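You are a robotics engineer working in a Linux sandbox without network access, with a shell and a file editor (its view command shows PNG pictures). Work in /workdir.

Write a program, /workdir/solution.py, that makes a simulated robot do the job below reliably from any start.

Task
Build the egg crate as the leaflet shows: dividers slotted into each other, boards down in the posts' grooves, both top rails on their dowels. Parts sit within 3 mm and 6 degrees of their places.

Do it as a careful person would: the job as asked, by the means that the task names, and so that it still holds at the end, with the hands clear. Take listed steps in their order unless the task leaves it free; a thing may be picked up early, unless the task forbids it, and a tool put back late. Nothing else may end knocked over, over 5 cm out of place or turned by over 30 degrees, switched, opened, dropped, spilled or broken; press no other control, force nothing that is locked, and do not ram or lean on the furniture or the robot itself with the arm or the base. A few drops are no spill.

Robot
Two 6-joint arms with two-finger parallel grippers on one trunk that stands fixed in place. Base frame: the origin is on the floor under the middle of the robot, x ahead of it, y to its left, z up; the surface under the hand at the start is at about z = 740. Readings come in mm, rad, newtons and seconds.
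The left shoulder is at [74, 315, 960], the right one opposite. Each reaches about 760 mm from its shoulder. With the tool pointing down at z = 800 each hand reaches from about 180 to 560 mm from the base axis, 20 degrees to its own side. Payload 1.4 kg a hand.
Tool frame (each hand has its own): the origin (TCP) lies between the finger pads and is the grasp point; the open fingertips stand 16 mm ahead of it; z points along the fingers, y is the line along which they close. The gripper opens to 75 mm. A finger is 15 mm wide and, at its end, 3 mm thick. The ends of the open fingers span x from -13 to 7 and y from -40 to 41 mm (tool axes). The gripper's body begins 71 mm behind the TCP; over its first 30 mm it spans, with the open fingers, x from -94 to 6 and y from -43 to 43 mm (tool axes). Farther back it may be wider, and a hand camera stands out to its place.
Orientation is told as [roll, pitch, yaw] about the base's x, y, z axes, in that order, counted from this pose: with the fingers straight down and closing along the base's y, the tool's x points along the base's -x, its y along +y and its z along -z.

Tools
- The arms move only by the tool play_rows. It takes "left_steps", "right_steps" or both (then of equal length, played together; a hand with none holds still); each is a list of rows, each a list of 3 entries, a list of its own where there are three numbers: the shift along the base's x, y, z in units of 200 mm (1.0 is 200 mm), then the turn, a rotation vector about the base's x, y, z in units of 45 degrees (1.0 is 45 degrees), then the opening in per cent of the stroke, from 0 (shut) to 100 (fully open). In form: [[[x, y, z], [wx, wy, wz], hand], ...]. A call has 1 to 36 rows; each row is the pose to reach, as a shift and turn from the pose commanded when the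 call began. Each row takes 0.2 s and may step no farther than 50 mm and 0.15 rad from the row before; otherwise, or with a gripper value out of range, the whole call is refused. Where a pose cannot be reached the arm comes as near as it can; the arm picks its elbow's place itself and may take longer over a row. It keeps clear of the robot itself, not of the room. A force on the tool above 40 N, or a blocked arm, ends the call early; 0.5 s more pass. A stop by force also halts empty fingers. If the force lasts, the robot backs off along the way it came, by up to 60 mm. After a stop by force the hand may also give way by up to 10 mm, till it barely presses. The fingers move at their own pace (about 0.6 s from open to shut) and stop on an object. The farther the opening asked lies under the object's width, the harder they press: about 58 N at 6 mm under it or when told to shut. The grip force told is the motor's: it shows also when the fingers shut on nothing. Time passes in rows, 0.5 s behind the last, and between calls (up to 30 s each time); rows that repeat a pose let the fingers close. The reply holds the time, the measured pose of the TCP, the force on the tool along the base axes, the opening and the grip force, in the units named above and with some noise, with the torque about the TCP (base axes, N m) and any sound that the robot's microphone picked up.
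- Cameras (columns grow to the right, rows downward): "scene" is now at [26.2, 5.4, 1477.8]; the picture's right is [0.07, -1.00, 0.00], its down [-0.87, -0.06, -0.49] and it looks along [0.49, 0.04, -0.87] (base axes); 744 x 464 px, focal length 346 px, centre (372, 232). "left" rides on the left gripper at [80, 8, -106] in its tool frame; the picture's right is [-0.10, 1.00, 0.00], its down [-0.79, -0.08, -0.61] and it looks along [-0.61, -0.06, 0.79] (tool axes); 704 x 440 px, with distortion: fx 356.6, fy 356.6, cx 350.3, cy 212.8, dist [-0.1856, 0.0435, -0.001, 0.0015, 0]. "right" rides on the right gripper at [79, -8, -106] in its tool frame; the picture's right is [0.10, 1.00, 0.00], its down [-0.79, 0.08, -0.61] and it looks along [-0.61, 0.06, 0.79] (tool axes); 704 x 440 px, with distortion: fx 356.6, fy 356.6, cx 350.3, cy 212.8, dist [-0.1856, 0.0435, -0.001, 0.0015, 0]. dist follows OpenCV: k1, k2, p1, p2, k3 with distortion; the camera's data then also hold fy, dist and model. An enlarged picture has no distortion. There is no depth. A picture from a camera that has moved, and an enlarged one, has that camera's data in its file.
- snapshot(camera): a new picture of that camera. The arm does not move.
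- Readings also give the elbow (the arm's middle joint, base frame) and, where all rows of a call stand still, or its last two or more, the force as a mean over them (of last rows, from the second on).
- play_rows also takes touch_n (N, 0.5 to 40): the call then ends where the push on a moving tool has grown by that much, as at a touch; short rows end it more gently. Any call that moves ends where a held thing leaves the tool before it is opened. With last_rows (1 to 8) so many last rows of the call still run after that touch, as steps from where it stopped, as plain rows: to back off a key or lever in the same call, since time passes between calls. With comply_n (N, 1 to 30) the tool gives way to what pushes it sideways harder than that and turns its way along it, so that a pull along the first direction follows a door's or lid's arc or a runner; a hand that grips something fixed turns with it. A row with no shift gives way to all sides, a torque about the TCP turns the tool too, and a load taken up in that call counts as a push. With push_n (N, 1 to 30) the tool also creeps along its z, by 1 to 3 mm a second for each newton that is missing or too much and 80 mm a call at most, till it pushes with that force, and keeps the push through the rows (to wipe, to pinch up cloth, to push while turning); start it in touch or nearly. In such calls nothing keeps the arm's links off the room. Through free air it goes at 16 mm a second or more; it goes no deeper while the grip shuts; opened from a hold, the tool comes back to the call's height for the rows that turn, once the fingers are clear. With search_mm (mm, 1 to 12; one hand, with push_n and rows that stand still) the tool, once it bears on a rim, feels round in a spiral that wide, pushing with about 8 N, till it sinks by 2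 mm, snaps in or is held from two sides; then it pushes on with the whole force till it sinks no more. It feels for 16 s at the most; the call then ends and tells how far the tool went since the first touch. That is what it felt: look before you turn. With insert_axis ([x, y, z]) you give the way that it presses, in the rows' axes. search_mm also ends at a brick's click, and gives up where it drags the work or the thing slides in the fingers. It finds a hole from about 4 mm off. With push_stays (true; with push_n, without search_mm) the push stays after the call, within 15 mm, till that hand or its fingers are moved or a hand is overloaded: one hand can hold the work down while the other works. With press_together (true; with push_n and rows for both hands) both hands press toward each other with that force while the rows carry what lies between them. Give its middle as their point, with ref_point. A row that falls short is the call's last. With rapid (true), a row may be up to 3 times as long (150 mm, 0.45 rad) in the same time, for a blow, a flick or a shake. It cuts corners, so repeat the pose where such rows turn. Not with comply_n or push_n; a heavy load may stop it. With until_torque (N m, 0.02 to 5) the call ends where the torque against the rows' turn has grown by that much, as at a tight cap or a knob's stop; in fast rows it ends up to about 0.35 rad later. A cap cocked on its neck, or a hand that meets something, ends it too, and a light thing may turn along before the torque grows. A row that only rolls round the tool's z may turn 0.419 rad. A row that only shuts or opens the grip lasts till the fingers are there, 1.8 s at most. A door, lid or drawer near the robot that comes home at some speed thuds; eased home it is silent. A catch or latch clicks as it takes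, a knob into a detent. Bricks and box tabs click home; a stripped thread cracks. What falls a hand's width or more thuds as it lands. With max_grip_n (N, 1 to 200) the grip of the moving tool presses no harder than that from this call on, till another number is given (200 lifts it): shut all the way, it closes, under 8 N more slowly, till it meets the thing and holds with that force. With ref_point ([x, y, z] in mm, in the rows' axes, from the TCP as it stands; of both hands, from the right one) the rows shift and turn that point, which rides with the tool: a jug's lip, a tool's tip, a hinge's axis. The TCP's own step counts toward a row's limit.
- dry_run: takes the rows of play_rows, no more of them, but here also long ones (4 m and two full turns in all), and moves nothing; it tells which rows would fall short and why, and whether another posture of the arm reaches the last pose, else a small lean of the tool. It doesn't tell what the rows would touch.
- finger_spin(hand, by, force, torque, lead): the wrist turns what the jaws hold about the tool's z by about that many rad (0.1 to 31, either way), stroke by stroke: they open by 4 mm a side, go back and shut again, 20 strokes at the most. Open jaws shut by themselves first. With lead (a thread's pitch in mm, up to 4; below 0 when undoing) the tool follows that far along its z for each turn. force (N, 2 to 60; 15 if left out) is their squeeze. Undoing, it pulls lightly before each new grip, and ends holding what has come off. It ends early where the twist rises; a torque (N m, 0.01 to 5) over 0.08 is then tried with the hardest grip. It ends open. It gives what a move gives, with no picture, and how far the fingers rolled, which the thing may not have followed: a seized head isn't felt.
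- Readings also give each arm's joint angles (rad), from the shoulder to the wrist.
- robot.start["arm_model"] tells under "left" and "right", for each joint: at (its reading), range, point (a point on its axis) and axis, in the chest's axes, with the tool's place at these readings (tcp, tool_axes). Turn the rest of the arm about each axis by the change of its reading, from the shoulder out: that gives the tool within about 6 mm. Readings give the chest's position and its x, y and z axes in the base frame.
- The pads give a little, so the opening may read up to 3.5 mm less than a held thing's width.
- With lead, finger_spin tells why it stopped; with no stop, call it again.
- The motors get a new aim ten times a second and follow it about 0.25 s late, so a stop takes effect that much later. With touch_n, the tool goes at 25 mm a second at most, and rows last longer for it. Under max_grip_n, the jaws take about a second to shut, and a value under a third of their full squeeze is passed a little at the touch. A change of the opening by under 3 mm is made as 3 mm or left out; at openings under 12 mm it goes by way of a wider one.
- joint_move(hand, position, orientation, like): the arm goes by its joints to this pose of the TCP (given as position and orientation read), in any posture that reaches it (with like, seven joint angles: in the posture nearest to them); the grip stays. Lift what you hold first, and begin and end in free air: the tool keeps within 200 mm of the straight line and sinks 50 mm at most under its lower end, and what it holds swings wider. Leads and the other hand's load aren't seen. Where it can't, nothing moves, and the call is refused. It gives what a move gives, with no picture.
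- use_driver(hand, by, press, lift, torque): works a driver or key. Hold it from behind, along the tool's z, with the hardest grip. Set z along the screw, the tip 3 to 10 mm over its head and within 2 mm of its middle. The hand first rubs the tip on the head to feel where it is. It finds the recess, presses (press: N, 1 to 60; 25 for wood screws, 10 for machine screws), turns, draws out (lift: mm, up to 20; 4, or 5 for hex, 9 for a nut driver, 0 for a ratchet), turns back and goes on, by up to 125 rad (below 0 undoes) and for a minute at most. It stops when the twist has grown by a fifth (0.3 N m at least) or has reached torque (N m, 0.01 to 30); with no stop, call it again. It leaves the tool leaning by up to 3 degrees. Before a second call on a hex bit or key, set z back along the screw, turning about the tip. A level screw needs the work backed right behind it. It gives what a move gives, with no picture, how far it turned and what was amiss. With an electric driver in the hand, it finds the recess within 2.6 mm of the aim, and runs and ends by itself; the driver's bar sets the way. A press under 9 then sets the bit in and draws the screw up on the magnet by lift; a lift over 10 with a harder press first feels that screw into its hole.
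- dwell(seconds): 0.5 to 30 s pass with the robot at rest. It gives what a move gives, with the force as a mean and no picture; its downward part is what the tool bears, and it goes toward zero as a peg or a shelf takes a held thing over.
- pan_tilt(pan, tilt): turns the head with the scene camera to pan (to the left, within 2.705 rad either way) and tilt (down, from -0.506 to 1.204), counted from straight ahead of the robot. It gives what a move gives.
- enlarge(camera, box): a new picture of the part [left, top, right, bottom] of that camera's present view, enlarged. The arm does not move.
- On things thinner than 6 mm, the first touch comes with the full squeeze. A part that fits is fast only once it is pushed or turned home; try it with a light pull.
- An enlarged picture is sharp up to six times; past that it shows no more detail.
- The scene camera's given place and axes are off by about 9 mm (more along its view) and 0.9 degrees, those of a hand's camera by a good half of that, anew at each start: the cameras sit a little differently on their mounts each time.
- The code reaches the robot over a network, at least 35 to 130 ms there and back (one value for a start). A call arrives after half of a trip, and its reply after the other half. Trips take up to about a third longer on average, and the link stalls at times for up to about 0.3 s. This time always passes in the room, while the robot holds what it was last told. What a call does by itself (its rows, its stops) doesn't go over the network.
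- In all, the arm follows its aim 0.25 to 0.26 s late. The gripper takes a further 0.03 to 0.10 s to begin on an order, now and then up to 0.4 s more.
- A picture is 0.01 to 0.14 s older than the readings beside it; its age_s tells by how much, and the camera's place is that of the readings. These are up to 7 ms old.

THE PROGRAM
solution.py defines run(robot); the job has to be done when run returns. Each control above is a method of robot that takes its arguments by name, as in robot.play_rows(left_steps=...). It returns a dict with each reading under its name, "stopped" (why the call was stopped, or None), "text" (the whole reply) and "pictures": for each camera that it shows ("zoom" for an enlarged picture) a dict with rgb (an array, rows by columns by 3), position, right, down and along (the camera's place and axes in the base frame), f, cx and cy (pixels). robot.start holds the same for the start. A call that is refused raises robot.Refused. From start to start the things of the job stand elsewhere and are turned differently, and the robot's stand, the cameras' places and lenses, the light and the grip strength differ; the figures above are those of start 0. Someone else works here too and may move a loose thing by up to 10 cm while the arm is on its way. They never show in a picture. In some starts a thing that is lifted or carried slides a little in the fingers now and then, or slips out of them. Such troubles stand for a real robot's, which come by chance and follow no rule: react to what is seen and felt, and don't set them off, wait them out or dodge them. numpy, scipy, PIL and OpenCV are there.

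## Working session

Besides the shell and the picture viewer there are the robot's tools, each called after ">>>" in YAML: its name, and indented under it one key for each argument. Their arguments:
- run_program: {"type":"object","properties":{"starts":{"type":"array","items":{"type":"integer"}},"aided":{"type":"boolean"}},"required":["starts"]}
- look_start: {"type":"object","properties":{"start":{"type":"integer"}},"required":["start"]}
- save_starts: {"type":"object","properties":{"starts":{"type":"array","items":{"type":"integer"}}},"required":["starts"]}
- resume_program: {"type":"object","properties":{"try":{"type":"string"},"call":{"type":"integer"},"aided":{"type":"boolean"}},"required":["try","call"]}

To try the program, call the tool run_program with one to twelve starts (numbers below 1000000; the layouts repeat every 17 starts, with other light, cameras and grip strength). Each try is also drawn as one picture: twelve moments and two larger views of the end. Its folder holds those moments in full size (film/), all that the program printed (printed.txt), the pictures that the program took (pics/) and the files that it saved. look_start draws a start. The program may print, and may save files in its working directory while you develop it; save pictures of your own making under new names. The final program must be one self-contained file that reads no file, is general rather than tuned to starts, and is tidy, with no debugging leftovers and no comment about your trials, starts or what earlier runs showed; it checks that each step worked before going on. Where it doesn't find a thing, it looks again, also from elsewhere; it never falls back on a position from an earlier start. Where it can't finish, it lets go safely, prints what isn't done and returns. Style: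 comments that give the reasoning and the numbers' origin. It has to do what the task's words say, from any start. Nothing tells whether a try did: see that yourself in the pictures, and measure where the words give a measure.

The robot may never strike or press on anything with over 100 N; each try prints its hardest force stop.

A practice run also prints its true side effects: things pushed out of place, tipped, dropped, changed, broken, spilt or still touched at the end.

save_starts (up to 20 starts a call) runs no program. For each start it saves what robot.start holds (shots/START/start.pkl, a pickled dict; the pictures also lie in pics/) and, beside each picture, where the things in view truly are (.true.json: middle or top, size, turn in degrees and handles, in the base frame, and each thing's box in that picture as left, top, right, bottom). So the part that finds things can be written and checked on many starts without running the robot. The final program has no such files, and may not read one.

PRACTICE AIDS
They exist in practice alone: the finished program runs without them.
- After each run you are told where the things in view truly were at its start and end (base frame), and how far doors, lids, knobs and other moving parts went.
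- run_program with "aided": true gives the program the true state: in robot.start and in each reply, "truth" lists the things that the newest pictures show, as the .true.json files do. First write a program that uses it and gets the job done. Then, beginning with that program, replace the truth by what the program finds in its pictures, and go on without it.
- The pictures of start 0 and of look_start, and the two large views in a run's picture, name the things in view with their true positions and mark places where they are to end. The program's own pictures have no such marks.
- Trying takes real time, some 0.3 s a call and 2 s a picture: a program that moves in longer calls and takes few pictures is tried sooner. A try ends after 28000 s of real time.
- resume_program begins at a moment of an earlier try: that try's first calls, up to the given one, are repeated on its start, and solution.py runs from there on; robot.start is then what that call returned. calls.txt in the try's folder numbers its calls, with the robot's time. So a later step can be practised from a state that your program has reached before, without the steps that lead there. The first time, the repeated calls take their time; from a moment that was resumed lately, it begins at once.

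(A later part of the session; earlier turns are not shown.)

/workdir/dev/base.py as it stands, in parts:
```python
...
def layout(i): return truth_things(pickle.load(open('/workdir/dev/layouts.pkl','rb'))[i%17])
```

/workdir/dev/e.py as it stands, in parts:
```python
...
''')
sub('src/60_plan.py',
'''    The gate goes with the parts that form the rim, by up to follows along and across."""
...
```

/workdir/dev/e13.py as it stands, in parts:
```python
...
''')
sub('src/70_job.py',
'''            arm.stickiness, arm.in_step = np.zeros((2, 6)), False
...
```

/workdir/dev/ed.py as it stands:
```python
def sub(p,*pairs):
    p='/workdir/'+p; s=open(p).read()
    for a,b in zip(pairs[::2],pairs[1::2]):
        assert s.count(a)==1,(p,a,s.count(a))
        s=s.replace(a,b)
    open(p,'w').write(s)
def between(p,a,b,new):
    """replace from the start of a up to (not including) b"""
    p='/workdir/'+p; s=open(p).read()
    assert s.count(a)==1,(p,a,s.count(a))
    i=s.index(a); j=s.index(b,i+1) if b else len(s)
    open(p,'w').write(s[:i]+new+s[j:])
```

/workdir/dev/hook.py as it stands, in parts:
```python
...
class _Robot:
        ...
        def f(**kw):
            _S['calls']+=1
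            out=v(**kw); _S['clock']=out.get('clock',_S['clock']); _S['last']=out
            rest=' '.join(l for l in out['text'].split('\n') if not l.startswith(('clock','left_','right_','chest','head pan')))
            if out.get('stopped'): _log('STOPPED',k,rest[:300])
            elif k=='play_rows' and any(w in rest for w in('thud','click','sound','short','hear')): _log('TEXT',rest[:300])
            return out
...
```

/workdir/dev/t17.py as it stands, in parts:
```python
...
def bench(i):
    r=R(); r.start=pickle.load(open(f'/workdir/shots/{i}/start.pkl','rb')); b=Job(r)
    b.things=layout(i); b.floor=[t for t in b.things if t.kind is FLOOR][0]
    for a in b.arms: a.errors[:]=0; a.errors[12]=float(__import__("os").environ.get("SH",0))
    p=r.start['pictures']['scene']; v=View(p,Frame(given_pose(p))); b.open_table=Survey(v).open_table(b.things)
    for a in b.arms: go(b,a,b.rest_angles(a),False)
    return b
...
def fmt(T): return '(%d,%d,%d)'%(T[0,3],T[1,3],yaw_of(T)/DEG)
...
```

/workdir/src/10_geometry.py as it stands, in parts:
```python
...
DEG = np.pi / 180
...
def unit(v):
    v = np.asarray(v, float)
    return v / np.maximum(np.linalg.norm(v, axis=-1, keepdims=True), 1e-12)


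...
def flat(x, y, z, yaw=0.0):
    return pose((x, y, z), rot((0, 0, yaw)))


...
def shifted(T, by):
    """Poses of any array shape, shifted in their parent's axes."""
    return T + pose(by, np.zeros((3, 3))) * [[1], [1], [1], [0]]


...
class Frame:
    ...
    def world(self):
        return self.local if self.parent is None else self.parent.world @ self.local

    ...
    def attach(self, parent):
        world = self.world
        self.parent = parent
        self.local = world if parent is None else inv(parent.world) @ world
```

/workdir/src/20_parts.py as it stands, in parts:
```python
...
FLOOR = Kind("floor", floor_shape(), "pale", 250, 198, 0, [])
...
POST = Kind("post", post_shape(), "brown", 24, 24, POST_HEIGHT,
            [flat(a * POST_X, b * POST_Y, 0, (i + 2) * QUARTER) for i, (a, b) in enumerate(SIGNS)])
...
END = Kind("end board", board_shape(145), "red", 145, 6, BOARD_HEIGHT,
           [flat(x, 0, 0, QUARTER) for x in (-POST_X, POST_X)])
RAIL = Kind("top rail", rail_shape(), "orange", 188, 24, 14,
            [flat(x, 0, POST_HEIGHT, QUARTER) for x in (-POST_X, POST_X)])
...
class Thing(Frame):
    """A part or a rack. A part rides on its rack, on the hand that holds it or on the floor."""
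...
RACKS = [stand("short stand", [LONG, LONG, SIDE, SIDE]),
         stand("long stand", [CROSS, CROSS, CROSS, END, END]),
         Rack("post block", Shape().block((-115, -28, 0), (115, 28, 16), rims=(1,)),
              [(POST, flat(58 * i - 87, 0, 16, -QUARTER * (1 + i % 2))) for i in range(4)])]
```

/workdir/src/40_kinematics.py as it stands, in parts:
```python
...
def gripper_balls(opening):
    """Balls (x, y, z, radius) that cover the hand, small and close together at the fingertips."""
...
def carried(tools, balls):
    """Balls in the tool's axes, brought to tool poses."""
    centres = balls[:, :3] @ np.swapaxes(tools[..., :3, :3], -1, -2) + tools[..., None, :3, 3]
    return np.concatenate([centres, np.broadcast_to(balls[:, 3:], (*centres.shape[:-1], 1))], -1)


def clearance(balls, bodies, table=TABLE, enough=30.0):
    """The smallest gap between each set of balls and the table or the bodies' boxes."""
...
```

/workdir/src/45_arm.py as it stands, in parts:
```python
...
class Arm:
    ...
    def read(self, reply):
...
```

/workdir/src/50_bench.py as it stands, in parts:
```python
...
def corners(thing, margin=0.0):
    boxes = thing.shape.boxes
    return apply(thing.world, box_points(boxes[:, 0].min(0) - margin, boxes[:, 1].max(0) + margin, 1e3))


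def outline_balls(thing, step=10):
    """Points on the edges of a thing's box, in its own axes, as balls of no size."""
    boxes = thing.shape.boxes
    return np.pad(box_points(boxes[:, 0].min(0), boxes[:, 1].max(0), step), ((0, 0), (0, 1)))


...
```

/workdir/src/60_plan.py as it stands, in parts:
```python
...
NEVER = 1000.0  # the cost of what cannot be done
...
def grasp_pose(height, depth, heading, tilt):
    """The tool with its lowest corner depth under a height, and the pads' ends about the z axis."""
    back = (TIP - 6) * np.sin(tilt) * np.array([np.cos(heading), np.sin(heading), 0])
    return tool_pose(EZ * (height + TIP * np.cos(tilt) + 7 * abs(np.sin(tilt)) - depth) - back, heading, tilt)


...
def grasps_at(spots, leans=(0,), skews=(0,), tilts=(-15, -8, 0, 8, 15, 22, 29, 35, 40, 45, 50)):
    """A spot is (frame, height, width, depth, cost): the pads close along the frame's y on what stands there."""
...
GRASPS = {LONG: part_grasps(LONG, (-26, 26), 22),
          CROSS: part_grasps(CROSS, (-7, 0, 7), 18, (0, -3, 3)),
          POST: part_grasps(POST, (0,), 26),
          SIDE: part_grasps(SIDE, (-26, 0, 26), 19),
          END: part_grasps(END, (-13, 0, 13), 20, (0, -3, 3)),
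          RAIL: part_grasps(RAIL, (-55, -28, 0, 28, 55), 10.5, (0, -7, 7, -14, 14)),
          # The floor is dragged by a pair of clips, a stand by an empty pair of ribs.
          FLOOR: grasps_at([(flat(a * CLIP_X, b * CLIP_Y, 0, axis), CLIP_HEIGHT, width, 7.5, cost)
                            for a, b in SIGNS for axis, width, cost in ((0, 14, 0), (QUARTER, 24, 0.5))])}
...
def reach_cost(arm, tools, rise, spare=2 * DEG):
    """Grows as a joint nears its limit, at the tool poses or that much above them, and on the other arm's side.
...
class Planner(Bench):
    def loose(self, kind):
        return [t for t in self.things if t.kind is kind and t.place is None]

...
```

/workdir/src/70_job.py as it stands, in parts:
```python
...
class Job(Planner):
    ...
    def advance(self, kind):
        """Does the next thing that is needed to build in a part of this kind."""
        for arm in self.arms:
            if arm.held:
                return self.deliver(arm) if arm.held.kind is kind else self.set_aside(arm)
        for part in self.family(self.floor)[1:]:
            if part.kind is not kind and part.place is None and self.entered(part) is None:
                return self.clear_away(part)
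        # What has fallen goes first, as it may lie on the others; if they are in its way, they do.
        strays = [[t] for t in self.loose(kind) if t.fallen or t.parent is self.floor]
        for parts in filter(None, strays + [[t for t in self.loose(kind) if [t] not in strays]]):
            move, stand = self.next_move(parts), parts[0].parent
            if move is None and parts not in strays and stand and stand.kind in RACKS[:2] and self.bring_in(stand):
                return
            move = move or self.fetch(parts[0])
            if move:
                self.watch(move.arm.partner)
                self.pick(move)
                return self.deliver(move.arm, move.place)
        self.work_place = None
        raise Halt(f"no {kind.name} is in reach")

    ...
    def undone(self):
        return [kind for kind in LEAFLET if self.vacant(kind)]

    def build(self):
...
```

```bash
cd /workdir && cat dev/t17.py; cat dev/lay.py | head -30; grep -l "random\|rng" dev/t*.py; cat dev/o1.txt | head -5 | cut -c1-300
```

```text
exec(open('/workdir/dev/base.py').read())
class R: Refused=KeyError
def bench(i):
    r=R(); r.start=pickle.load(open(f'/workdir/shots/{i}/start.pkl','rb')); b=Job(r)
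    b.things=layout(i); b.floor=[t for t in b.things if t.kind is FLOOR][0]
    for a in b.arms: a.errors[:]=0; a.errors[12]=float(__import__("os").environ.get("SH",0))
    p=r.start['pictures']['scene']; v=View(p,Frame(given_pose(p))); b.open_table=Survey(v).open_table(b.things)
    for a in b.arms: go(b,a,b.rest_angles(a),False)
    return b
def go(b,a,q,plan=True):
    if plan:
        pass
    a.q=q; a.hand.local=a.links(q)[-1]
def fmt(T): return '(%d,%d,%d)'%(T[0,3],T[1,3],yaw_of(T)/DEG)
# a kinematic stand-in for the robot
def _follow(a,path,*k,**kw): a.q=np.array(path[-1]); a.hand.local=a.links(a.q)[-1]; return True
Arm.follow=_follow; Arm.play=lambda a,aims,**k:True; Arm.synchronise=lambda a:None; Arm.settle=lambda a,goal,*k:(_follow(a,[a.solve(goal)]),0)[1]
def _open(a,o): a.width=min(o,75) if o else a.last
Arm.open_to=_open
Job.view=lambda *a,**k:None; Job.look=lambda *a,**k:None; Job.turn_to_fit=lambda *a,**k:None; Job.inspect=lambda s:None
_grip=Job.grip
def grip(s,arm,t,g,*a):
    arm.last=g.width-1; _grip(s,arm,t,g,*a); slant=np.linalg.norm(rotvec((inv(g.hold)@g.take)[:3,:3]))/DEG
    print(' %s:%s%.1f%s'%(t.name[:2],arm.name[0],g.cost,'/%.0f'%slant if slant>1 else ''),end='')
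Job.grip=grip
_ins=Job.insert
def ins(s,arm,part,place): _ins(s,arm,part,place); print("e%d"%(arm.q[2]/DEG) if arm.q[2]<-30*DEG else "",end="")
Job.insert=ins
def drag(s,arm,t,path): hold=inv(t.world)@arm.hand.world; t.local=path[-1]; _follow(arm,[arm.solve(t.world@hold)]); print(fmt(t.world),end='')
Job.drag=drag
Job.thread=lambda s,arm,part,place:_follow(arm,[arm.solve(s.floor.world@place@inv(part.local))])
_ho=Job.hand_over
def ho(s,m): print(' HO',end=''); _ho(s,m)
Job.hand_over=ho
if __name__=='__main__':
  for i in map(int,sys.argv[1:]):
    b=bench(i); t0=time.time(); print(i,end='')
    try: b.build()
    except Halt as e: print('  HALT',e)
    print(' left',len(b.undone()),'t %.1f'%(time.time()-t0),flush=True)
exec(open('/workdir/dev/base.py').read())
ims=[]
for i in range(17):
    T=layout(i); im=np.full((330,480,3),255,np.uint8)
    def px(p): return np.c_[240-p[:,1]*.3,320-p[:,0]*.35].round().astype(np.int32)
    for t in sorted(T,key=lambda t:t.parent is not None):
        c=corners(t); cv2.polylines(im,[cv2.convexHull(px(c))],True,{'red':(0,0,200),'wood':(0,160,160),'brown':(0,50,100),'orange':(0,128,255),'pale':(200,100,0)}.get(t.kind.colour,(120,120,120)),1)
    for s in(1,-1): cv2.circle(im,tuple(px(np.array([[60,300*s]]))[0]),4,(0,0,0),-1)
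    cv2.putText(im,str(i),(5,20),0,.7,(0,0,0),2); ims.append(im)
ims.append(ims[0]*0)
cv2.imwrite('/workdir/dev/a.png',np.vstack([np.hstack(ims[i:i+3]) for i in range(0,18,3)]))
dev/t14.py
dev/t15.py
dev/t16.py
dev/t18.py
dev/t23.py
dev/t3.py
dev/t31.py
dev/t35.py
dev/t39.py
dev/t42.py
dev/t5.py
Traceback (most recent call last):
  File "/workdir/dev/t42.py", line 6, in <module>
    i=int(d.split('start')[1]); f=sorted(glob.glob(d+'/pics/00[1-9]_scene.json'))[0]
                                  ~~~~~~~~~~~~~~~~~~~~~~~~~~~~~~~~~~~~~~~~~~~~~~~^^^
IndexError: list index out of range
```

```bash
cd /workdir && head -30 dev/t18.py; echo ...; head -12 dev/t23.py; python3 dev/lay.py
```

```text
exec(open('dev/base.py').read())
rng=np.random.default_rng(0)
def shape(lines,w,dy):
    sh=Shape()
    for side in(-1,1):
        for line in lines:
            l=(np.array(line,float)+(0,w/2+dy,0))*(1,side,1); sh.edges+=[(p,q,EX,EX,False) for p,q in zip(l,l[1:])]
    return sh
G=pose((80,8,-106),Rotation.from_matrix(np.c_[[-0.10,1,0],[-0.79,-0.08,-0.61],[-0.61,-0.06,0.79]]).as_matrix())
lines=[[(7,2,16),(7,6,-11)],[(7,0,16),(-7,0,16),(-28,0,-11)]]
ims=[]
for run in('016_start7','016_start15'):
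    fs=sorted(glob.glob(f'runs/{run}/pics/*left.png'))
    for dy in(0,.4,.8):
      for f,w in zip(fs[1:7],[75]*3+[18]*3):
        cam=Frame(G); v=View(load(f[:-4]),cam); F=Frame(np.eye(4),shape(lines,w,dy)); L=doubt(5,.01)
        hunt([v],[F],[],cam,L,rng,500); m,_=fit([v],[F],[],{cam:L},(3,1.5,1),{cam:G})
        print(run,dy,w,twist_between(G,cam.local)[:3],'%.2f'%support(m)[1])
        if dy==0 and f in(fs[1],fs[4]): ims.append(draw(v,m,5)[5*140:5*300,5*(230 if w>50 else 250):5*(440 if w>50 else 420)])
cv2.imwrite('dev/a.png',cv2.resize(np.vstack([np.hstack(ims[:2]),np.hstack(ims[2:])]),None,fx=.7,fy=.7))
...
__name__='x'; exec(open('/workdir/dev/t17.py').read())
rng=np.random.default_rng(int(sys.argv[1]))
for n in range(int(sys.argv[2])):
    i=rng.integers(17); b=bench(i); b.floor.local=flat(400,20,FLOOR_TOP,rng.choice([0,-45,-90])*DEG)
    b.things=[t for t in b.things if t.kind is not RAIL]+[Thing(RAIL,flat(330,y,TABLE,0)) for y in(-520,520)]
    kind=LEAFLET[n%6]
    for k in LEAFLET[:n%6]:
        for p,pl in zip(b.loose(k),k.places): p.parent=b.floor; p.local=p.place=pl
    part=b.loose(kind)[0]; b.lose(part)
    broad=SQUARE_TURNS[np.abs(SQUARE_TURNS[:,2,kind.size.argmin()]).argmax()]
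    while True:
        part.local=flat(rng.uniform(280,600),rng.uniform(-420,420),TABLE+kind.size.min()/2,rng.uniform(0,6.3))@pose(R=broad)@inv(kind.middle)
```

View /workdir/dev/a.png

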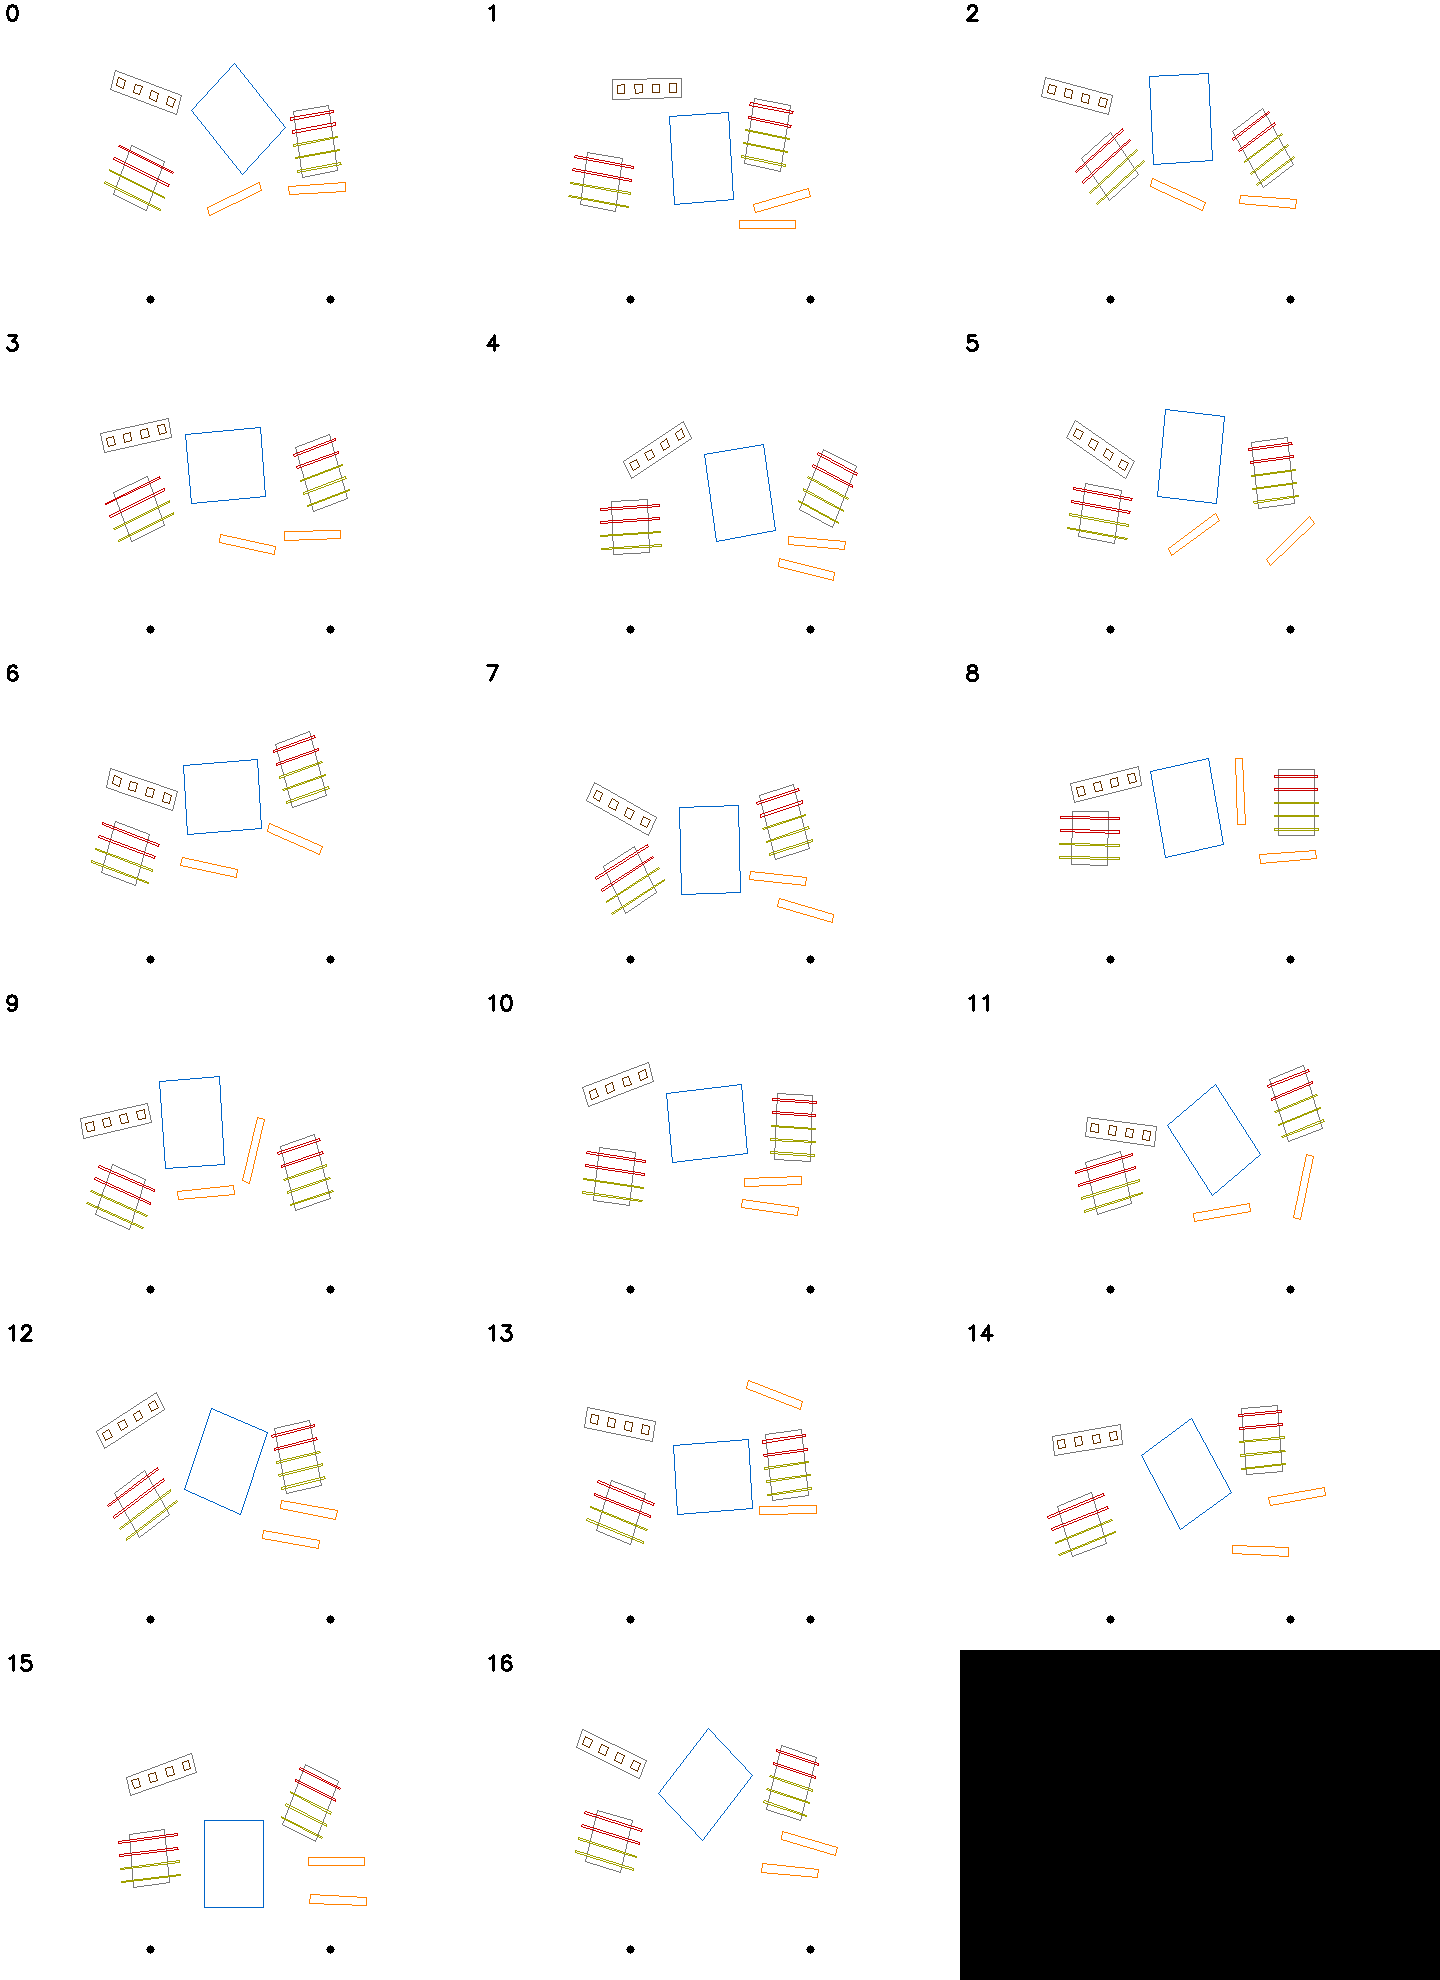

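```bash
cd /workdir && cat > dev/t44.py <<'EOF'
__name__='x'; exec(open('/workdir/dev/t17.py').read())
import copy
LAY=[layout(i) for i in range(17)]
def mixed(seed):
    rng=np.random.default_rng(seed)
    while True:
        things=[]
        for kind,count in [(FLOOR,1)]+[(r,1) for r in RACKS]+[(RAIL,2)]:
            for _ in range(count):
                for attempt in range(40):
                    src=LAY[rng.integers(17)]; c=[t for t in src if t.kind is kind]
                    if not c: continue
                    t=c[rng.integers(len(c))]
                    T=shifted(t.world@flat(0,0,0,rng.uniform(-12,12)*DEG*(2.5 if kind in(FLOOR,RAIL) else 1)),(*rng.uniform(-30,30,2),0))
                    if kind is RAIL and corners(Thing(kind,T))[:,0].min()<165: continue
                    n=Thing(kind,T); fam=[n]
                    for p in src:
                        if p.parent is t:
                            q=Thing(p.kind,T@p.local); q.attach(n); fam.append(q)
                    if not things or min(clearance(carried(f.world,outline_balls(f,15)),things,table=0) for f in fam)>10: things+=fam; break
                else: break
            else: continue
            break
        else: return things
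def mbench(seed):
    b=bench(seed%17); table=b.open_table; b.things=mixed(seed); b.floor=b.things[0]
    return b
if sys.argv[1]!='lib':
  for i in range(int(sys.argv[1]),int(sys.argv[2])):
    b=mbench(i); t0=time.time(); print(i,end=''); start=[(t.name[:5],fmt(t.world)) for t in b.things if t.parent is None]
    for attempt in range(3):
        try: b.build(); break
        except Halt as e:
            print('  HALT',e,end=' ')
            if b.errand: b.errand[0].mishaps.append(b.errand[1])
    print(' left',len(b.undone()),'t %.1f'%(time.time()-t0),start if b.undone() else '',flush=True)
EOF
export OMP_NUM_THREADS=1; (timeout 560 python3 dev/t44.py 0 24 > dev/o1.txt 2>&1 &) ; timeout 560 python3 dev/t44.py 24 48 > dev/o2.txt 2>&1; cat dev/o1.txt dev/o2.txt | sed -E 's/ (lo|cr|po|si|en|to):[lr][01]\.[0-9]//g' | cut -c1-420
```

```text
0 fl:l0.0(460,40,-30)(441,-277,-104)(561,-217,-104) left 0 t 13.2 
1 fl:l0.0(400,20,-45) to:r4.4/14 left 0 t 15.0 
2 fl:l0.1(520,40,-29) cr:r3.0/3e-31e-30(442,-220,-90) to:r3.3/7(582,-200,-90) left 0 t 12.4 
3 fl:l0.0(420,0,135) left 0 t 15.6 
4 fl:l0.1(380,80,135) left 0 t 16.7 
5 fl:r0.5(420,-80,135) to:r9.4/38 left 0 t 12.0 
6/3 left 0 t 13.8 
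7 fl:l0.1(380,40,150) en:r2.5/3 left 0 t 16.9 
8 fl:l0.0(400,20,135) cr:r2.0/3(421,-256,-82)(601,-216,-82) left 0 t 18.5 
9 en:r2.3/3(420,-213,-89)(520,-193,-89) left 0 t 19.1 
10 fl:r0.0(400,60,134) left 0 t 17.4 
11 fl:l0.3(400,40,-44) left 0 t 16.7 
12 fl:l0.1(420,20,135) en:r3.3/3(412,-327,-61)(612,-347,-61) left 0 t 16.8 
13 fl:l0.0(380,20,-45) en:r2.3/3(429,-254,-73) to:r9.4/38(529,-234,-73) left 0 t 20.3 
14 fl:l0.3(380,80,-30) en:r3.3/3 left 0 t 12.4 
15 fl:l0.0(340,20,0)/3 left 0 t 16.6 
16 fl:l0.0(400,80,165) left 0 t 10.7 
17 fl:l0.1(460,0,135) en:r2.0/3 left 0 t 14.0 
18 fl:l0.1(400,40,-29)(421,-243,-78)(501,-203,-78) left 0 t 18.5 
19 fl:l0.1(480,0,150) to:r6.5/35 left 0 t 16.1 
20 fl:l0.1(340,0,0) en:r3.3/3(447,-269,-66)(587,-309,-66) left 0 t 21.1 
21 fl:l0.3(380,0,135) en:r2.5/3(425,-274,-95)(545,-254,-95) left 0 t 20.0 
22 fl:l0.0(400,20,135) en:r2.5/3 left 0 t 14.7 
23 fl:r0.1(420,0,-45) left 0 t 17.2 
24 fl:l0.1(380,20,-45) left 4 t 14.2 [('floor', '(529,60,-91)'), ('short', '(395,357,-97)'), ('long ', '(526,-229,-77)'), ('post ', '(689,216,-91)'), ('top r', '(341,-185,-81)'), ('top r', '(268,-48,-75)')]
25 fl:l0.0(400,60,-29) to:r3.3/7 left 0 t 14.0 
26 fl:l0.0(340,20,0) po:l4.9/35 left 4 t 11.1 [('floor', '(449,60,16)'), ('short', '(409,377,-83)'), ('long ', '(571,-317,-69)'), ('post ', '(669,412,-106)'), ('top r', '(234,-266,-116)'), ('top r', '(379,-241,-114)')]
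27 fl:r0.3(400,-20,134) en:r2.0/3(429,-285,-79) to:r6.5/14(529,-245,-79) left 0 t 16.5 
28 fl:r0.0(420,0,134) left 0 t 15.9 
29 fl:l0.0(340,20,0) cr:r2.0/3(431,-239,-70) po:l4.9/35 left 4 t 19.1 [('floor', '(305,7,0)'), ('short', '(378,330,-121)'), ('long ', '(631,-179,-70)'), ('post ', '(639,358,-120)'), ('top r', '(337,-305,-79)'), ('top r', '(382,-202,-83)')]
30 fl:l0.0(440,20,150) left 4 t 6.8 [('floor', '(439,69,179)'), ('short', '(374,290,-80)'), ('long ', '(506,-236,-85)'), ('post ', '(686,237,-85)'), ('top r', '(237,-272,-85)'), ('top r', '(308,-234,-66)')]
31 fl:l0.0(360,0,119) en:r2.0/3 to:r2.7(432,-247,-66)(512,-187,-66) left 0 t 18.4 
32 fl:l0.0(380,60,-29)(408,-308,-63)(588,-328,-63) left 0 t 16.5 
33 fl:r0.1(360,0,90) cr:r2.3/3(413,-240,-92)(573,-220,-92) left 0 t 24.2 
34 fl:l0.0(460,20,135) cr:r2.3/3(450,-276,-72) to:r2.9/7 lo:r2.1(630,-176,-72) left 0 t 18.1 
35 fl:l0.0(400,20,135) en:r2.0/3(411,-263,-75)(531,-223,-75) left 0 t 20.4 
36 fl:l0.3(480,40,-45) left 0 t 13.3 
37 fl:l0.1(420,20,-44) en:r2.3/3 left 0 t 17.1 
38 fl:r0.0(380,0,-44) en:r3.3/3(450,-319,-72)(590,-339,-72) left 0 t 12.7 
39 fl:l0.0(400,40,150) left 0 t 11.0 
40 fl:l0.1(420,20,135) en:r2.3/3 left 0 t 17.6 
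41 fl:r0.0(380,39,-30) to:r4.9/7 left 0 t 13.9 
42 fl:l0.0(400,40,150) en:r2.3/3(421,-220,-86)(521,-200,-86) left 0 t 16.5 
43 fl:l0.0(380,20,-30)/3(419,-254,-74) to:r3.9/14(599,-174,-74) left 0 t 17.7 
44 fl:r0.0(400,20,-45) en:r2.0/3(413,-256,-85)(533,-216,-85) left 0 t 19.5 
45 fl:r0.0(380,0,-45) en:r2.0/3(410,-273,-85)(510,-213,-85) left 0 t 24.0 
46 fl:l0.0(420,40,-30) en:r2.0/3(415,-238,-82)(515,-198,-82) left 0 t 19.1 
47 fl:l0.0(420,60,165) to:r6.5/35 left 0 t 19.0 
```

```bash
cd /workdir && grep -h "left [1-9]" dev/o1.txt dev/o2.txt | cut -c1-520; cat src/20_parts.py | sed -n 1,158p
```

```text
24 to:r0.9 to:r0.9 fl:l0.1(380,20,-45) lo:l0.3 lo:l0.3 cr:r0.3 cr:r0.3 cr:r0.3 po:l1.3 po:l1.3 po:l1.6 po:l1.6 left 4 t 14.2 [('floor', '(529,60,-91)'), ('short', '(395,357,-97)'), ('long ', '(526,-229,-77)'), ('post ', '(689,216,-91)'), ('top r', '(341,-185,-81)'), ('top r', '(268,-48,-75)')]
26 fl:l0.0(340,20,0) lo:l0.3 lo:l0.3 cr:r0.3 cr:r0.3 cr:r0.5 po:l1.3 po:l1.6 po:l1.0 po:l4.9/35 left 4 t 11.1 [('floor', '(449,60,16)'), ('short', '(409,377,-83)'), ('long ', '(571,-317,-69)'), ('post ', '(669,412,-106)'), ('top r', '(234,-266,-116)'), ('top r', '(379,-241,-114)')]
29 to:r0.9 fl:l0.0(340,20,0) lo:l0.3 lo:l0.3 cr:r2.0/3 to:r0.9 to:r0.9 lo:r0.9(431,-239,-70) cr:r0.1 cr:r0.3 po:l1.0 po:l1.6 po:l0.8 po:l4.9/35 left 4 t 19.1 [('floor', '(305,7,0)'), ('short', '(378,330,-121)'), ('long ', '(631,-179,-70)'), ('post ', '(639,358,-120)'), ('top r', '(337,-305,-79)'), ('top r', '(382,-202,-83)')]
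30 fl:l0.0(440,20,150) lo:l0.4 lo:l0.4 cr:r0.5 cr:r0.5 cr:r0.3 po:l1.6 po:l1.3 po:l1.3 po:l1.6 left 4 t 6.8 [('floor', '(439,69,179)'), ('short', '(374,290,-80)'), ('long ', '(506,-236,-85)'), ('post ', '(686,237,-85)'), ('top r', '(237,-272,-85)'), ('top r', '(308,-234,-66)')]
# ----------------------------------------------------------------------------
# The kit. All sizes were measured in enlarged pictures; the order and the places are the leaflet's.
# Boards, dividers and rails have their origin in the middle of the lower edge, x along, z up.
# ----------------------------------------------------------------------------
TABLE = 740.0
FLOOR_TOP = TABLE + 18
POST_X, POST_Y, POST_HEIGHT, TENON, DOWEL = 105.0, 79.0, 70.0, 14.0, 13.0
CLIP_X, CLIP_Y, CLIP_HEIGHT = 78.0, 26.0, 10.0
SLOT_X, SLOT_DEPTH, DIVIDER_HEIGHT, BOARD_HEIGHT = 52.0, 26.0, 50.0, 68.0
SLOT_END = DIVIDER_HEIGHT - SLOT_DEPTH
SIGNS = [(1, 1), (-1, 1), (-1, -1), (1, -1)]


def floor_shape():
    """Origin in the middle of the top face; four sockets and four pairs of chamfered clips."""
    shape = Shape().block((-125, -99, -18), (125, 99, 0), rims=(1,))
    cheek = np.array([(2.4, 0), (7, 0), (7, CLIP_HEIGHT), (3.9, CLIP_HEIGHT), (2.4, 7)])
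    for a, b in SIGNS:
        shape.prism(square(a * POST_X, b * POST_Y, 7.4), 2, -15, 0, hole=True, rims=(1,), sides=False)
        x, y = a * CLIP_X, b * CLIP_Y
        for c in (-1, 1):
            shape.prism(cheek * (c, 1) + (y, 0), 0, x - 12, x + 12)
            shape.solid((x - 12, y + c * 2.4, 0), (x + 12, y + c * 7, 7))
            shape.solid((x - 12, y + c * 3.9, 0), (x + 12, y + c * 7, CLIP_HEIGHT))
    return shape


def divider_shape(half, slots, open_up):
    """The slots are 4.8 wide, with mouths chamfered by 1.5 over 3.5."""
    def level(below_mouth):
        return DIVIDER_HEIGHT - below_mouth if open_up else below_mouth

    notch = [(-3.9, 0), (-2.4, 3.5), (-2.4, SLOT_DEPTH), (2.4, SLOT_DEPTH), (2.4, 3.5), (3.9, 0)]
    outline = [(half, DIVIDER_HEIGHT), (-half, DIVIDER_HEIGHT), (-half, 0)]
    outline += [(x + dx, depth) for x in slots for dx, depth in notch] + [(half, 0)]
    shape = Shape().prism([(x, level(depth)) for x, depth in outline], 1, -2, 2)
    shape.solid((-half, -2, level(DIVIDER_HEIGHT)), (half, 2, level(SLOT_DEPTH)))
    teeth = [-half] + [x + dx for x in slots for dx in (-2.4, 2.4)] + [half]
    for a, b in zip(teeth[::2], teeth[1::2]):
        shape.solid((a, -2, 0), (b, 2, DIVIDER_HEIGHT))
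    return shape


def post_shape():
    """Origin in the middle of the shoulder; the grooves, 6 deep, are in the +x and +y faces."""
    def section(g):
        return [(-12, -12), (12, -12), (12, -g), (6, -g), (6, g), (12, g),
                (12, 12), (g, 12), (g, 6), (-g, 6), (-g, 12), (-12, 12)]

    top = POST_HEIGHT
    shape = Shape().prism(section(3.4), 2, 0, top - 3, rims=(0,))
    shape.prism(section(4.6), 2, 0, top, rims=(1,), sides=False)
    for lo, hi in [((-12, -12), (6, 6)), ((-12, -12), (12, -3.4)), ((-12, -12), (-3.4, 12)), ((3.4, 3.4), (12, 12))]:
        shape.solid((*lo, 0), (*hi, top))
    shape.prism(circle(0, 0, 4.5, 24), 2, top, top + DOWEL - 1.4, smooth=True, rims=())
    shape.prism(circle(0, 0, 3.1), 2, top, top + DOWEL, rims=(1,), sides=False)
    shape.solid((-3.6, -3.6, top), (3.6, 3.6, top + DOWEL - 1))
    shape.prism(square(0, 0, 7), 2, 3 - TENON, 0, rims=())
    return shape.solid((-7, -7, -TENON), (7, 7, 0))


def rail_shape():
    shape = Shape().block((-94, -12, 0), (94, 12, 14))
    for y in (-POST_Y, POST_Y):
        shape.prism(circle(y, 0, 4.9), 2, 0, 14, hole=True, sides=False)
    return shape


SQUARE_TURNS = Rotation.create_group("O").as_matrix().round()  # the 24 ways in which a box can lie


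class Kind:
    """A kind of part: its shape, its colour, its main box and its places on the floor."""

    def __init__(self, name, shape, colour, length, thickness, height, places):
        self.name, self.shape, self.colour, self.places = name, shape, colour, places
        self.size, self.stock = np.array([length, thickness, height], float), []
        self.middle = pose(EZ * height / 2)

    def alike(self):
        """The poses in which the main box fills the same room."""
        return [self.middle @ pose(R=R) @ inv(self.middle) for R in SQUARE_TURNS
                if np.allclose(np.abs(R) @ self.size, self.size)]


def board_shape(length):
    return Shape().block((-length / 2, -3, 0), (length / 2, 3, BOARD_HEIGHT))


QUARTER = np.pi / 2
FLOOR = Kind("floor", floor_shape(), "pale", 250, 198, 0, [])
LONG = Kind("long divider", divider_shape(100, (-SLOT_X, 0, SLOT_X), True), "wood", 200, 4, DIVIDER_HEIGHT,
            [flat(0, y, 0) for y in (-CLIP_Y, CLIP_Y)])
CROSS = Kind("cross divider", divider_shape(74, (-CLIP_Y, CLIP_Y), False), "wood", 148, 4, DIVIDER_HEIGHT,
             [flat(x, 0, 0, QUARTER) for x in (0, -SLOT_X, SLOT_X)])
# Each post turns its grooves towards its two neighbours.
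POST = Kind("post", post_shape(), "brown", 24, 24, POST_HEIGHT,
            [flat(a * POST_X, b * POST_Y, 0, (i + 2) * QUARTER) for i, (a, b) in enumerate(SIGNS)])
SIDE = Kind("side board", board_shape(197), "red", 197, 6, BOARD_HEIGHT, [flat(0, y, 0) for y in (-POST_Y, POST_Y)])
END = Kind("end board", board_shape(145), "red", 145, 6, BOARD_HEIGHT,
           [flat(x, 0, 0, QUARTER) for x in (-POST_X, POST_X)])
RAIL = Kind("top rail", rail_shape(), "orange", 188, 24, 14,
            [flat(x, 0, POST_HEIGHT, QUARTER) for x in (-POST_X, POST_X)])
LEAFLET = [LONG, CROSS, POST, SIDE, END, RAIL]


class Thing(Frame):
    """A part or a rack. A part rides on its rack, on the hand that holds it or on the floor."""

    def __init__(self, kind, local, parent=None):
        super().__init__(local, kind.shape, parent, kind.name)
        self.kind, self.place = kind, None
        self.restless = False  # whether it may jump by more than a fit can follow
        self.fallen = False
        self.doubt = self.wander = sliding(1.5, 0.5)  # now, and what comes on top by the next look

    def lying(self):
        """The pose on a level at height 0 in which it lies on the side that now faces down most."""
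        R = SQUARE_TURNS[(SQUARE_TURNS[:, 2] @ self.world[2, :3]).argmax()]
        middle = R @ self.kind.middle[:3, 3]
        return pose((-middle[0], -middle[1], -(self.shape.boxes @ R[2]).min()), R)

    def over_table(self):
        """The heights of its main box's corners, the lowest first."""
        box = box_points(-self.kind.size / 2, self.kind.size / 2, 1e3)
        return np.sort(apply(self.world @ self.kind.middle, box)[:, 2]) - TABLE

    def rest_on_table(self):
        lie = self.lying()
        level = self.world @ inv(lie)
        self.parent, self.local, self.restless = None, flat(*level[:2, 3], TABLE, yaw_of(level)) @ lie, False
        self.doubt, self.wander = sliding(4, 3, lie), sliding(1.5, 0.5, lie)


class Rack:
    """A kind of rack: its shape and what stands in it, as (kind, pose in the rack)."""

    def __init__(self, name, shape, stock):
        self.name, self.shape, self.stock, self.colour = name, shape, stock, None


def stand(name, kinds):
    """A plate of 8 with a pair of ribs every 38, which leaves a board 0.7 of play a side."""
    half = 19 * len(kinds)
    shape, stock = Shape().block((-60, -half, 0), (60, half, 8), rims=(1,)), []
    for i, kind in enumerate(kinds):
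        y, gap = 38 * i + 19 - half, kind.size[1] / 2 + 0.7
        for side in (-1, 1):
            near, far = sorted((y + side * gap, y + side * (gap + 8)))
            shape.block((-50, near, 8), (50, far, 22), rims=(1,))
        stock.append((kind, flat(0, y, 8)))
    return Rack(name, shape, stock)


RACKS = [stand("short stand", [LONG, LONG, SIDE, SIDE]),
         stand("long stand", [CROSS, CROSS, CROSS, END, END]),
         Rack("post block", Shape().block((-115, -28, 0), (115, 28, 16), rims=(1,)),
              [(POST, flat(58 * i - 87, 0, 16, -QUARTER * (1 + i % 2))) for i in range(4)])]
```

```bash
cd /workdir && sed -i 's/Job.inspect=lambda s:None/Job.inspect=lambda s:setattr(s,"shaken",False)/' dev/t17.py && export OMP_NUM_THREADS=1; (for i in 24 26; do python3 dev/t44.py $i $((i+1)); done > dev/o1.txt &) ; for i in 29 30; do python3 dev/t44.py $i $((i+1)); done; sleep 3; cat dev/o1.txt; grep -c "seat post NO" runs/0{2,3}*/log.txt | grep -v ":0"
```

```text
29 to:r0.9 fl:l0.0(340,20,0) lo:l0.3 lo:l0.3 cr:r2.0/3 to:r0.9 to:r0.9 lo:r0.9(431,-239,-70) cr:r0.1 cr:r0.3 po:l1.0 po:l1.6 po:l0.8 po:l4.9/35 po:r0.0 si:l0.6 si:l0.3 en:r0.0 en:r0.8 to:r0.0 to:r0.5 lo:r1.0(631,-179,-70) left 0 t 31.4 
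30 fl:l0.0(440,20,150) lo:l0.4 lo:l0.4 cr:r0.5 cr:r0.5 cr:r0.3 po:l1.6 po:l1.3 po:l1.3 po:l1.6 po:l0.0 si:l0.6 si:l0.6 en:r0.3 to:r0.9 lo:r0.0(426,-256,-85) en:r1.0 to:r0.8 to:r0.3 lo:r0.0(506,-236,-85) left 0 t 19.0 
24 to:r0.9 to:r0.9 fl:l0.1(380,20,-45) lo:l0.3 lo:l0.3 cr:r0.3 cr:r0.3 cr:r0.3 po:l1.3 po:l1.3 po:l1.6 po:l1.6 po:l0.0 si:l0.4 si:l0.4 en:r2.0/3 to:r0.9 lo:r0.0(426,-269,-77) en:r0.3 to:r0.3 to:r0.3 lo:r0.0(526,-229,-77) left 0 t 29.1 
26 fl:l0.0(340,20,0) lo:l0.3 lo:l0.3 cr:r0.3 cr:r0.3 cr:r0.5 po:l1.3 po:l1.6 po:l1.0 po:l4.9/35 po:r0.0 si:l0.6 si:l0.3 en:r3.3/3 to:r0.9 lo:r0.1(451,-297,-69) en:r0.8 to:r0.0 to:r0.5 lo:r0.1(571,-317,-69) left 0 t 24.3 
runs/024_start14/log.txt:1
runs/024_start24/log.txt:12
runs/024_start27/log.txt:1
runs/024_start33/log.txt:28
runs/025_start34/log.txt:3
runs/026_start46/log.txt:2
runs/026_start48/log.txt:4
runs/028_start65/log.txt:2
runs/028_start67/log.txt:1
runs/028_start69/log.txt:1
runs/028_start71/log.txt:1
runs/029_start84/log.txt:55
```

```bash
cd /workdir && grep -n "RACKS" src/*.py && cat > dev/e14.py <<'EOF'
from ed import *
sub('src/60_plan.py',
'''          # The floor is dragged by a pair of clips, a stand by an empty pair of ribs.
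''','''          # The floor is dragged by a pair of clips, the block by its sides, a stand by an empty pair of ribs.
          RACKS[2]: grasps_at([(flat(x, 0, 0), 16, 56, 11, (x / 90) ** 2) for x in range(-90, 91, 30)]),
''')
sub('src/70_job.py','stand.kind in RACKS[:2]','stand.kind in RACKS')
EOF
(cd dev && python3 e14.py); export OMP_NUM_THREADS=1; (for i in 26; do python3 dev/t44.py $i $((i+1)); done > dev/o1.txt &) ; for i in 29; do python3 dev/t44.py $i $((i+1)); done; sleep 3; cat dev/o1.txt; for r in 026_start46 026_start48 028_start65 028_start67 028_start69 028_start71; do grep -h "seat post NO" runs/$r/log.txt; done
```

```text
src/20_parts.py:155:RACKS = [stand("short stand", [LONG, LONG, SIDE, SIDE]),
src/50_bench.py:157:            for kind in [FLOOR, *RACKS, RAIL, RAIL]:
src/60_plan.py:84:                                for kind, T in rack.stock for x in (-30, 0, 30)]) for rack in RACKS[:2]})
src/70_job.py:476:            if move is None and parts not in strays and stand and stand.kind in RACKS[:2] and self.bring_in(stand):
29 to:r0.9 fl:l0.0(340,20,0) lo:l0.3 lo:l0.3 cr:r2.0/3 to:r0.9 to:r0.9 lo:r0.9(431,-239,-70) cr:r0.1 cr:r0.3 po:l1.0 po:l1.6 po:l0.8 po:l4.9/35 po:r0.0 si:l0.6 si:l0.3 en:r0.0 en:r0.8 to:r0.0 to:r0.5 lo:r1.0(631,-179,-70) left 0 t 60.2 
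26 fl:l0.0(340,20,0) lo:l0.3 lo:l0.3 cr:r0.3 cr:r0.3 cr:r0.5 po:l1.3 po:l1.6 po:l1.0 po:l4.9/35 po:r0.0 si:l0.6 si:l0.3 en:r3.3/3 to:r0.9 lo:r0.1(451,-297,-69) en:r0.8 to:r0.0 to:r0.5 lo:r0.1(571,-317,-69) left 0 t 34.3 
1207 1349.3   seat post NO [-3.6 -4.5 -6.0 -0.3 1.4 -12.7]
1234 1416.6   seat post NO not entered
 472  556.4   seat post NO not entered
 478  578.1   seat post NO not entered
 546  662.1   seat post NO not entered
 626  774.4   seat post NO not entered
 527  580.7   seat post NO not entered
 657  742.6   seat post NO not entered
 767  865.6   seat post NO not entered
 491  580.1   seat post NO not entered
 717  846.4   seat post NO not entered
```

```bash
cd /workdir && cat > dev/t45.py <<'EOF'
__name__='x'; exec(open('/workdir/dev/t17.py').read())
for i in range(17):
    b=bench(i); a=b.left; posts=b.loose(POST)
    if len(posts)<4: print(i,len(posts)); continue
    blk=posts[0].parent; s=a.shoulder[:2,3]; v=blk.world[:2,3]-s; u=np.r_[unit(v),0]
    def ok(d): return all(reach_cost(a,shifted(p.world,u*d)@GRASPS[POST].take,20).min()<NEVER for p in posts)
    m=max(d for d in range(-50,300,5) if ok(d))
    print(i,'shoulder',s,'block',fmt(blk.world),'r %.0f'%np.linalg.norm(v),'base r %.0f az %.0f'%(np.hypot(*blk.world[:2,3]),np.arctan2(*blk.world[1::-1,3])/DEG),'far %.0f'%max(np.linalg.norm(p.world[:2,3]-s) for p in posts),'margin',m,
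      'rails',['%.0f'%min(np.linalg.norm(p.world[:2,3]-x.shoulder[:2,3]) for x in b.arms) for p in b.loose(RAIL)],'end %.0f'%max(np.linalg.norm(p.world[:2,3]-b.right.shoulder[:2,3]) for p in b.loose(END)))
EOF
export OMP_NUM_THREADS=1; python3 dev/t45.py
```

```text
0 shoulder [ 60. 300.] block (651,315,-108) r 591 base r 724 az 26 far 627 margin 30 rails ['319', '401'] end 531
1 shoulder [ 60. 300.] block (662,244,-89) r 605 base r 706 az 20 far 620 margin 50 rails ['258', '299'] end 561
2 shoulder [ 60. 300.] block (641,411,-103) r 592 base r 762 az 33 far 632 margin 20 rails ['374', '289'] end 513
3 shoulder [ 60. 300.] block (614,347,-79) r 557 base r 706 az 29 far 573 margin 100 rails ['368', '276'] end 523
4 shoulder [ 60. 300.] block (573,210,-60) r 521 base r 611 az 20 far 581 margin 45 rails ['171', '248'] end 481
5 shoulder [ 60. 300.] block (574,333,-121) r 516 base r 664 az 30 far 569 margin 65 rails ['389', '252'] end 527
6 shoulder [ 60. 300.] block (545,329,-106) r 487 base r 638 az 31 far 522 margin 135 rails ['328', '364'] end 627
7 shoulder [ 60. 300.] block (490,329,-116) r 431 base r 591 az 34 far 480 margin 160 rails ['141', '255'] end 478
8 shoulder [ 60. 300.] block (559,314,-78) r 499 base r 641 az 29 far 523 margin 145 rails ['294', '509'] end 524
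9 shoulder [ 60. 300.] block (542,416,-79) r 496 base r 684 az 38 far 507 margin 170 rails ['332', '473'] end 421
10 shoulder [ 60. 300.] block (645,340,-72) r 587 base r 730 az 28 far 614 margin 50 rails ['271', '333'] end 542
11 shoulder [ 60. 300.] block (510,265,-96) r 452 base r 576 az 27 far 465 margin 210 rails ['296', '318'] end 603
12 shoulder [ 60. 300.] block (628,367,-60) r 572 base r 728 az 30 far 610 margin 45 rails ['264', '321'] end 552
13 shoulder [ 60. 300.] block (617,334,-100) r 558 base r 702 az 28 far 585 margin 80 rails ['322', '652'] end 523
14 shoulder [ 60. 300.] block (572,377,-82) r 518 base r 685 az 33 far 527 margin 150 rails ['220', '353'] end 597
15 shoulder [ 60. 300.] block (559,263,-73) r 501 base r 618 az 25 far 539 margin 120 rails ['143', '253'] end 489
16 shoulder [ 60. 300.] block (618,363,-113) r 562 base r 717 az 30 far 609 margin 35 rails ['235', '302'] end 550
```

```bash
cd /workdir && cat > dev/t46.py <<'EOF'
__name__='x'; exec(open('/workdir/dev/t17.py').read())
b=bench(0); a=b.left
for depth in (26,18):
  for tilt in (30,40,45,50,55,60,65,70):
    row=[]
    for off in (0,10,20,30,37,45):
        ds=np.arange(450,800,2.)
        T=np.array([flat(60+d,300,756,0) for d in ds])@grasp_pose(70,depth,off*DEG,tilt*DEG)
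        ok=reach_cost(a,T,20)<NEVER
        row.append(int(ds[ok].max()) if ok.any() else 0)
    print(depth,tilt,row,'table gap %.0f'%clearance(carried(T[0],gripper_balls(38)),[],enough=99))
EOF
export OMP_NUM_THREADS=1; python3 dev/t46.py
```

```text
26 30 [592, 592, 588, 580, 574, 566] table gap 60
26 40 [636, 634, 628, 618, 608, 596] table gap 60
26 45 [658, 654, 648, 636, 626, 610] table gap 60
26 50 [676, 674, 666, 654, 642, 626] table gap 60
26 55 [694, 692, 684, 670, 658, 640] table gap 48
26 60 [712, 708, 700, 686, 672, 652] table gap 34
26 65 [726, 722, 714, 698, 684, 664] table gap 21
26 70 [736, 734, 724, 710, 696, 676] table gap 8
18 30 [590, 590, 586, 578, 572, 564] table gap 68
18 40 [636, 632, 626, 616, 608, 594] table gap 68
18 45 [656, 654, 646, 636, 624, 610] table gap 68
18 50 [676, 674, 666, 652, 640, 624] table gap 68
18 55 [694, 692, 684, 670, 656, 638] table gap 56
18 60 [710, 708, 700, 684, 672, 652] table gap 42
18 65 [726, 722, 714, 698, 684, 664] table gap 29
18 70 [738, 734, 726, 710, 696, 676] table gap 16
```

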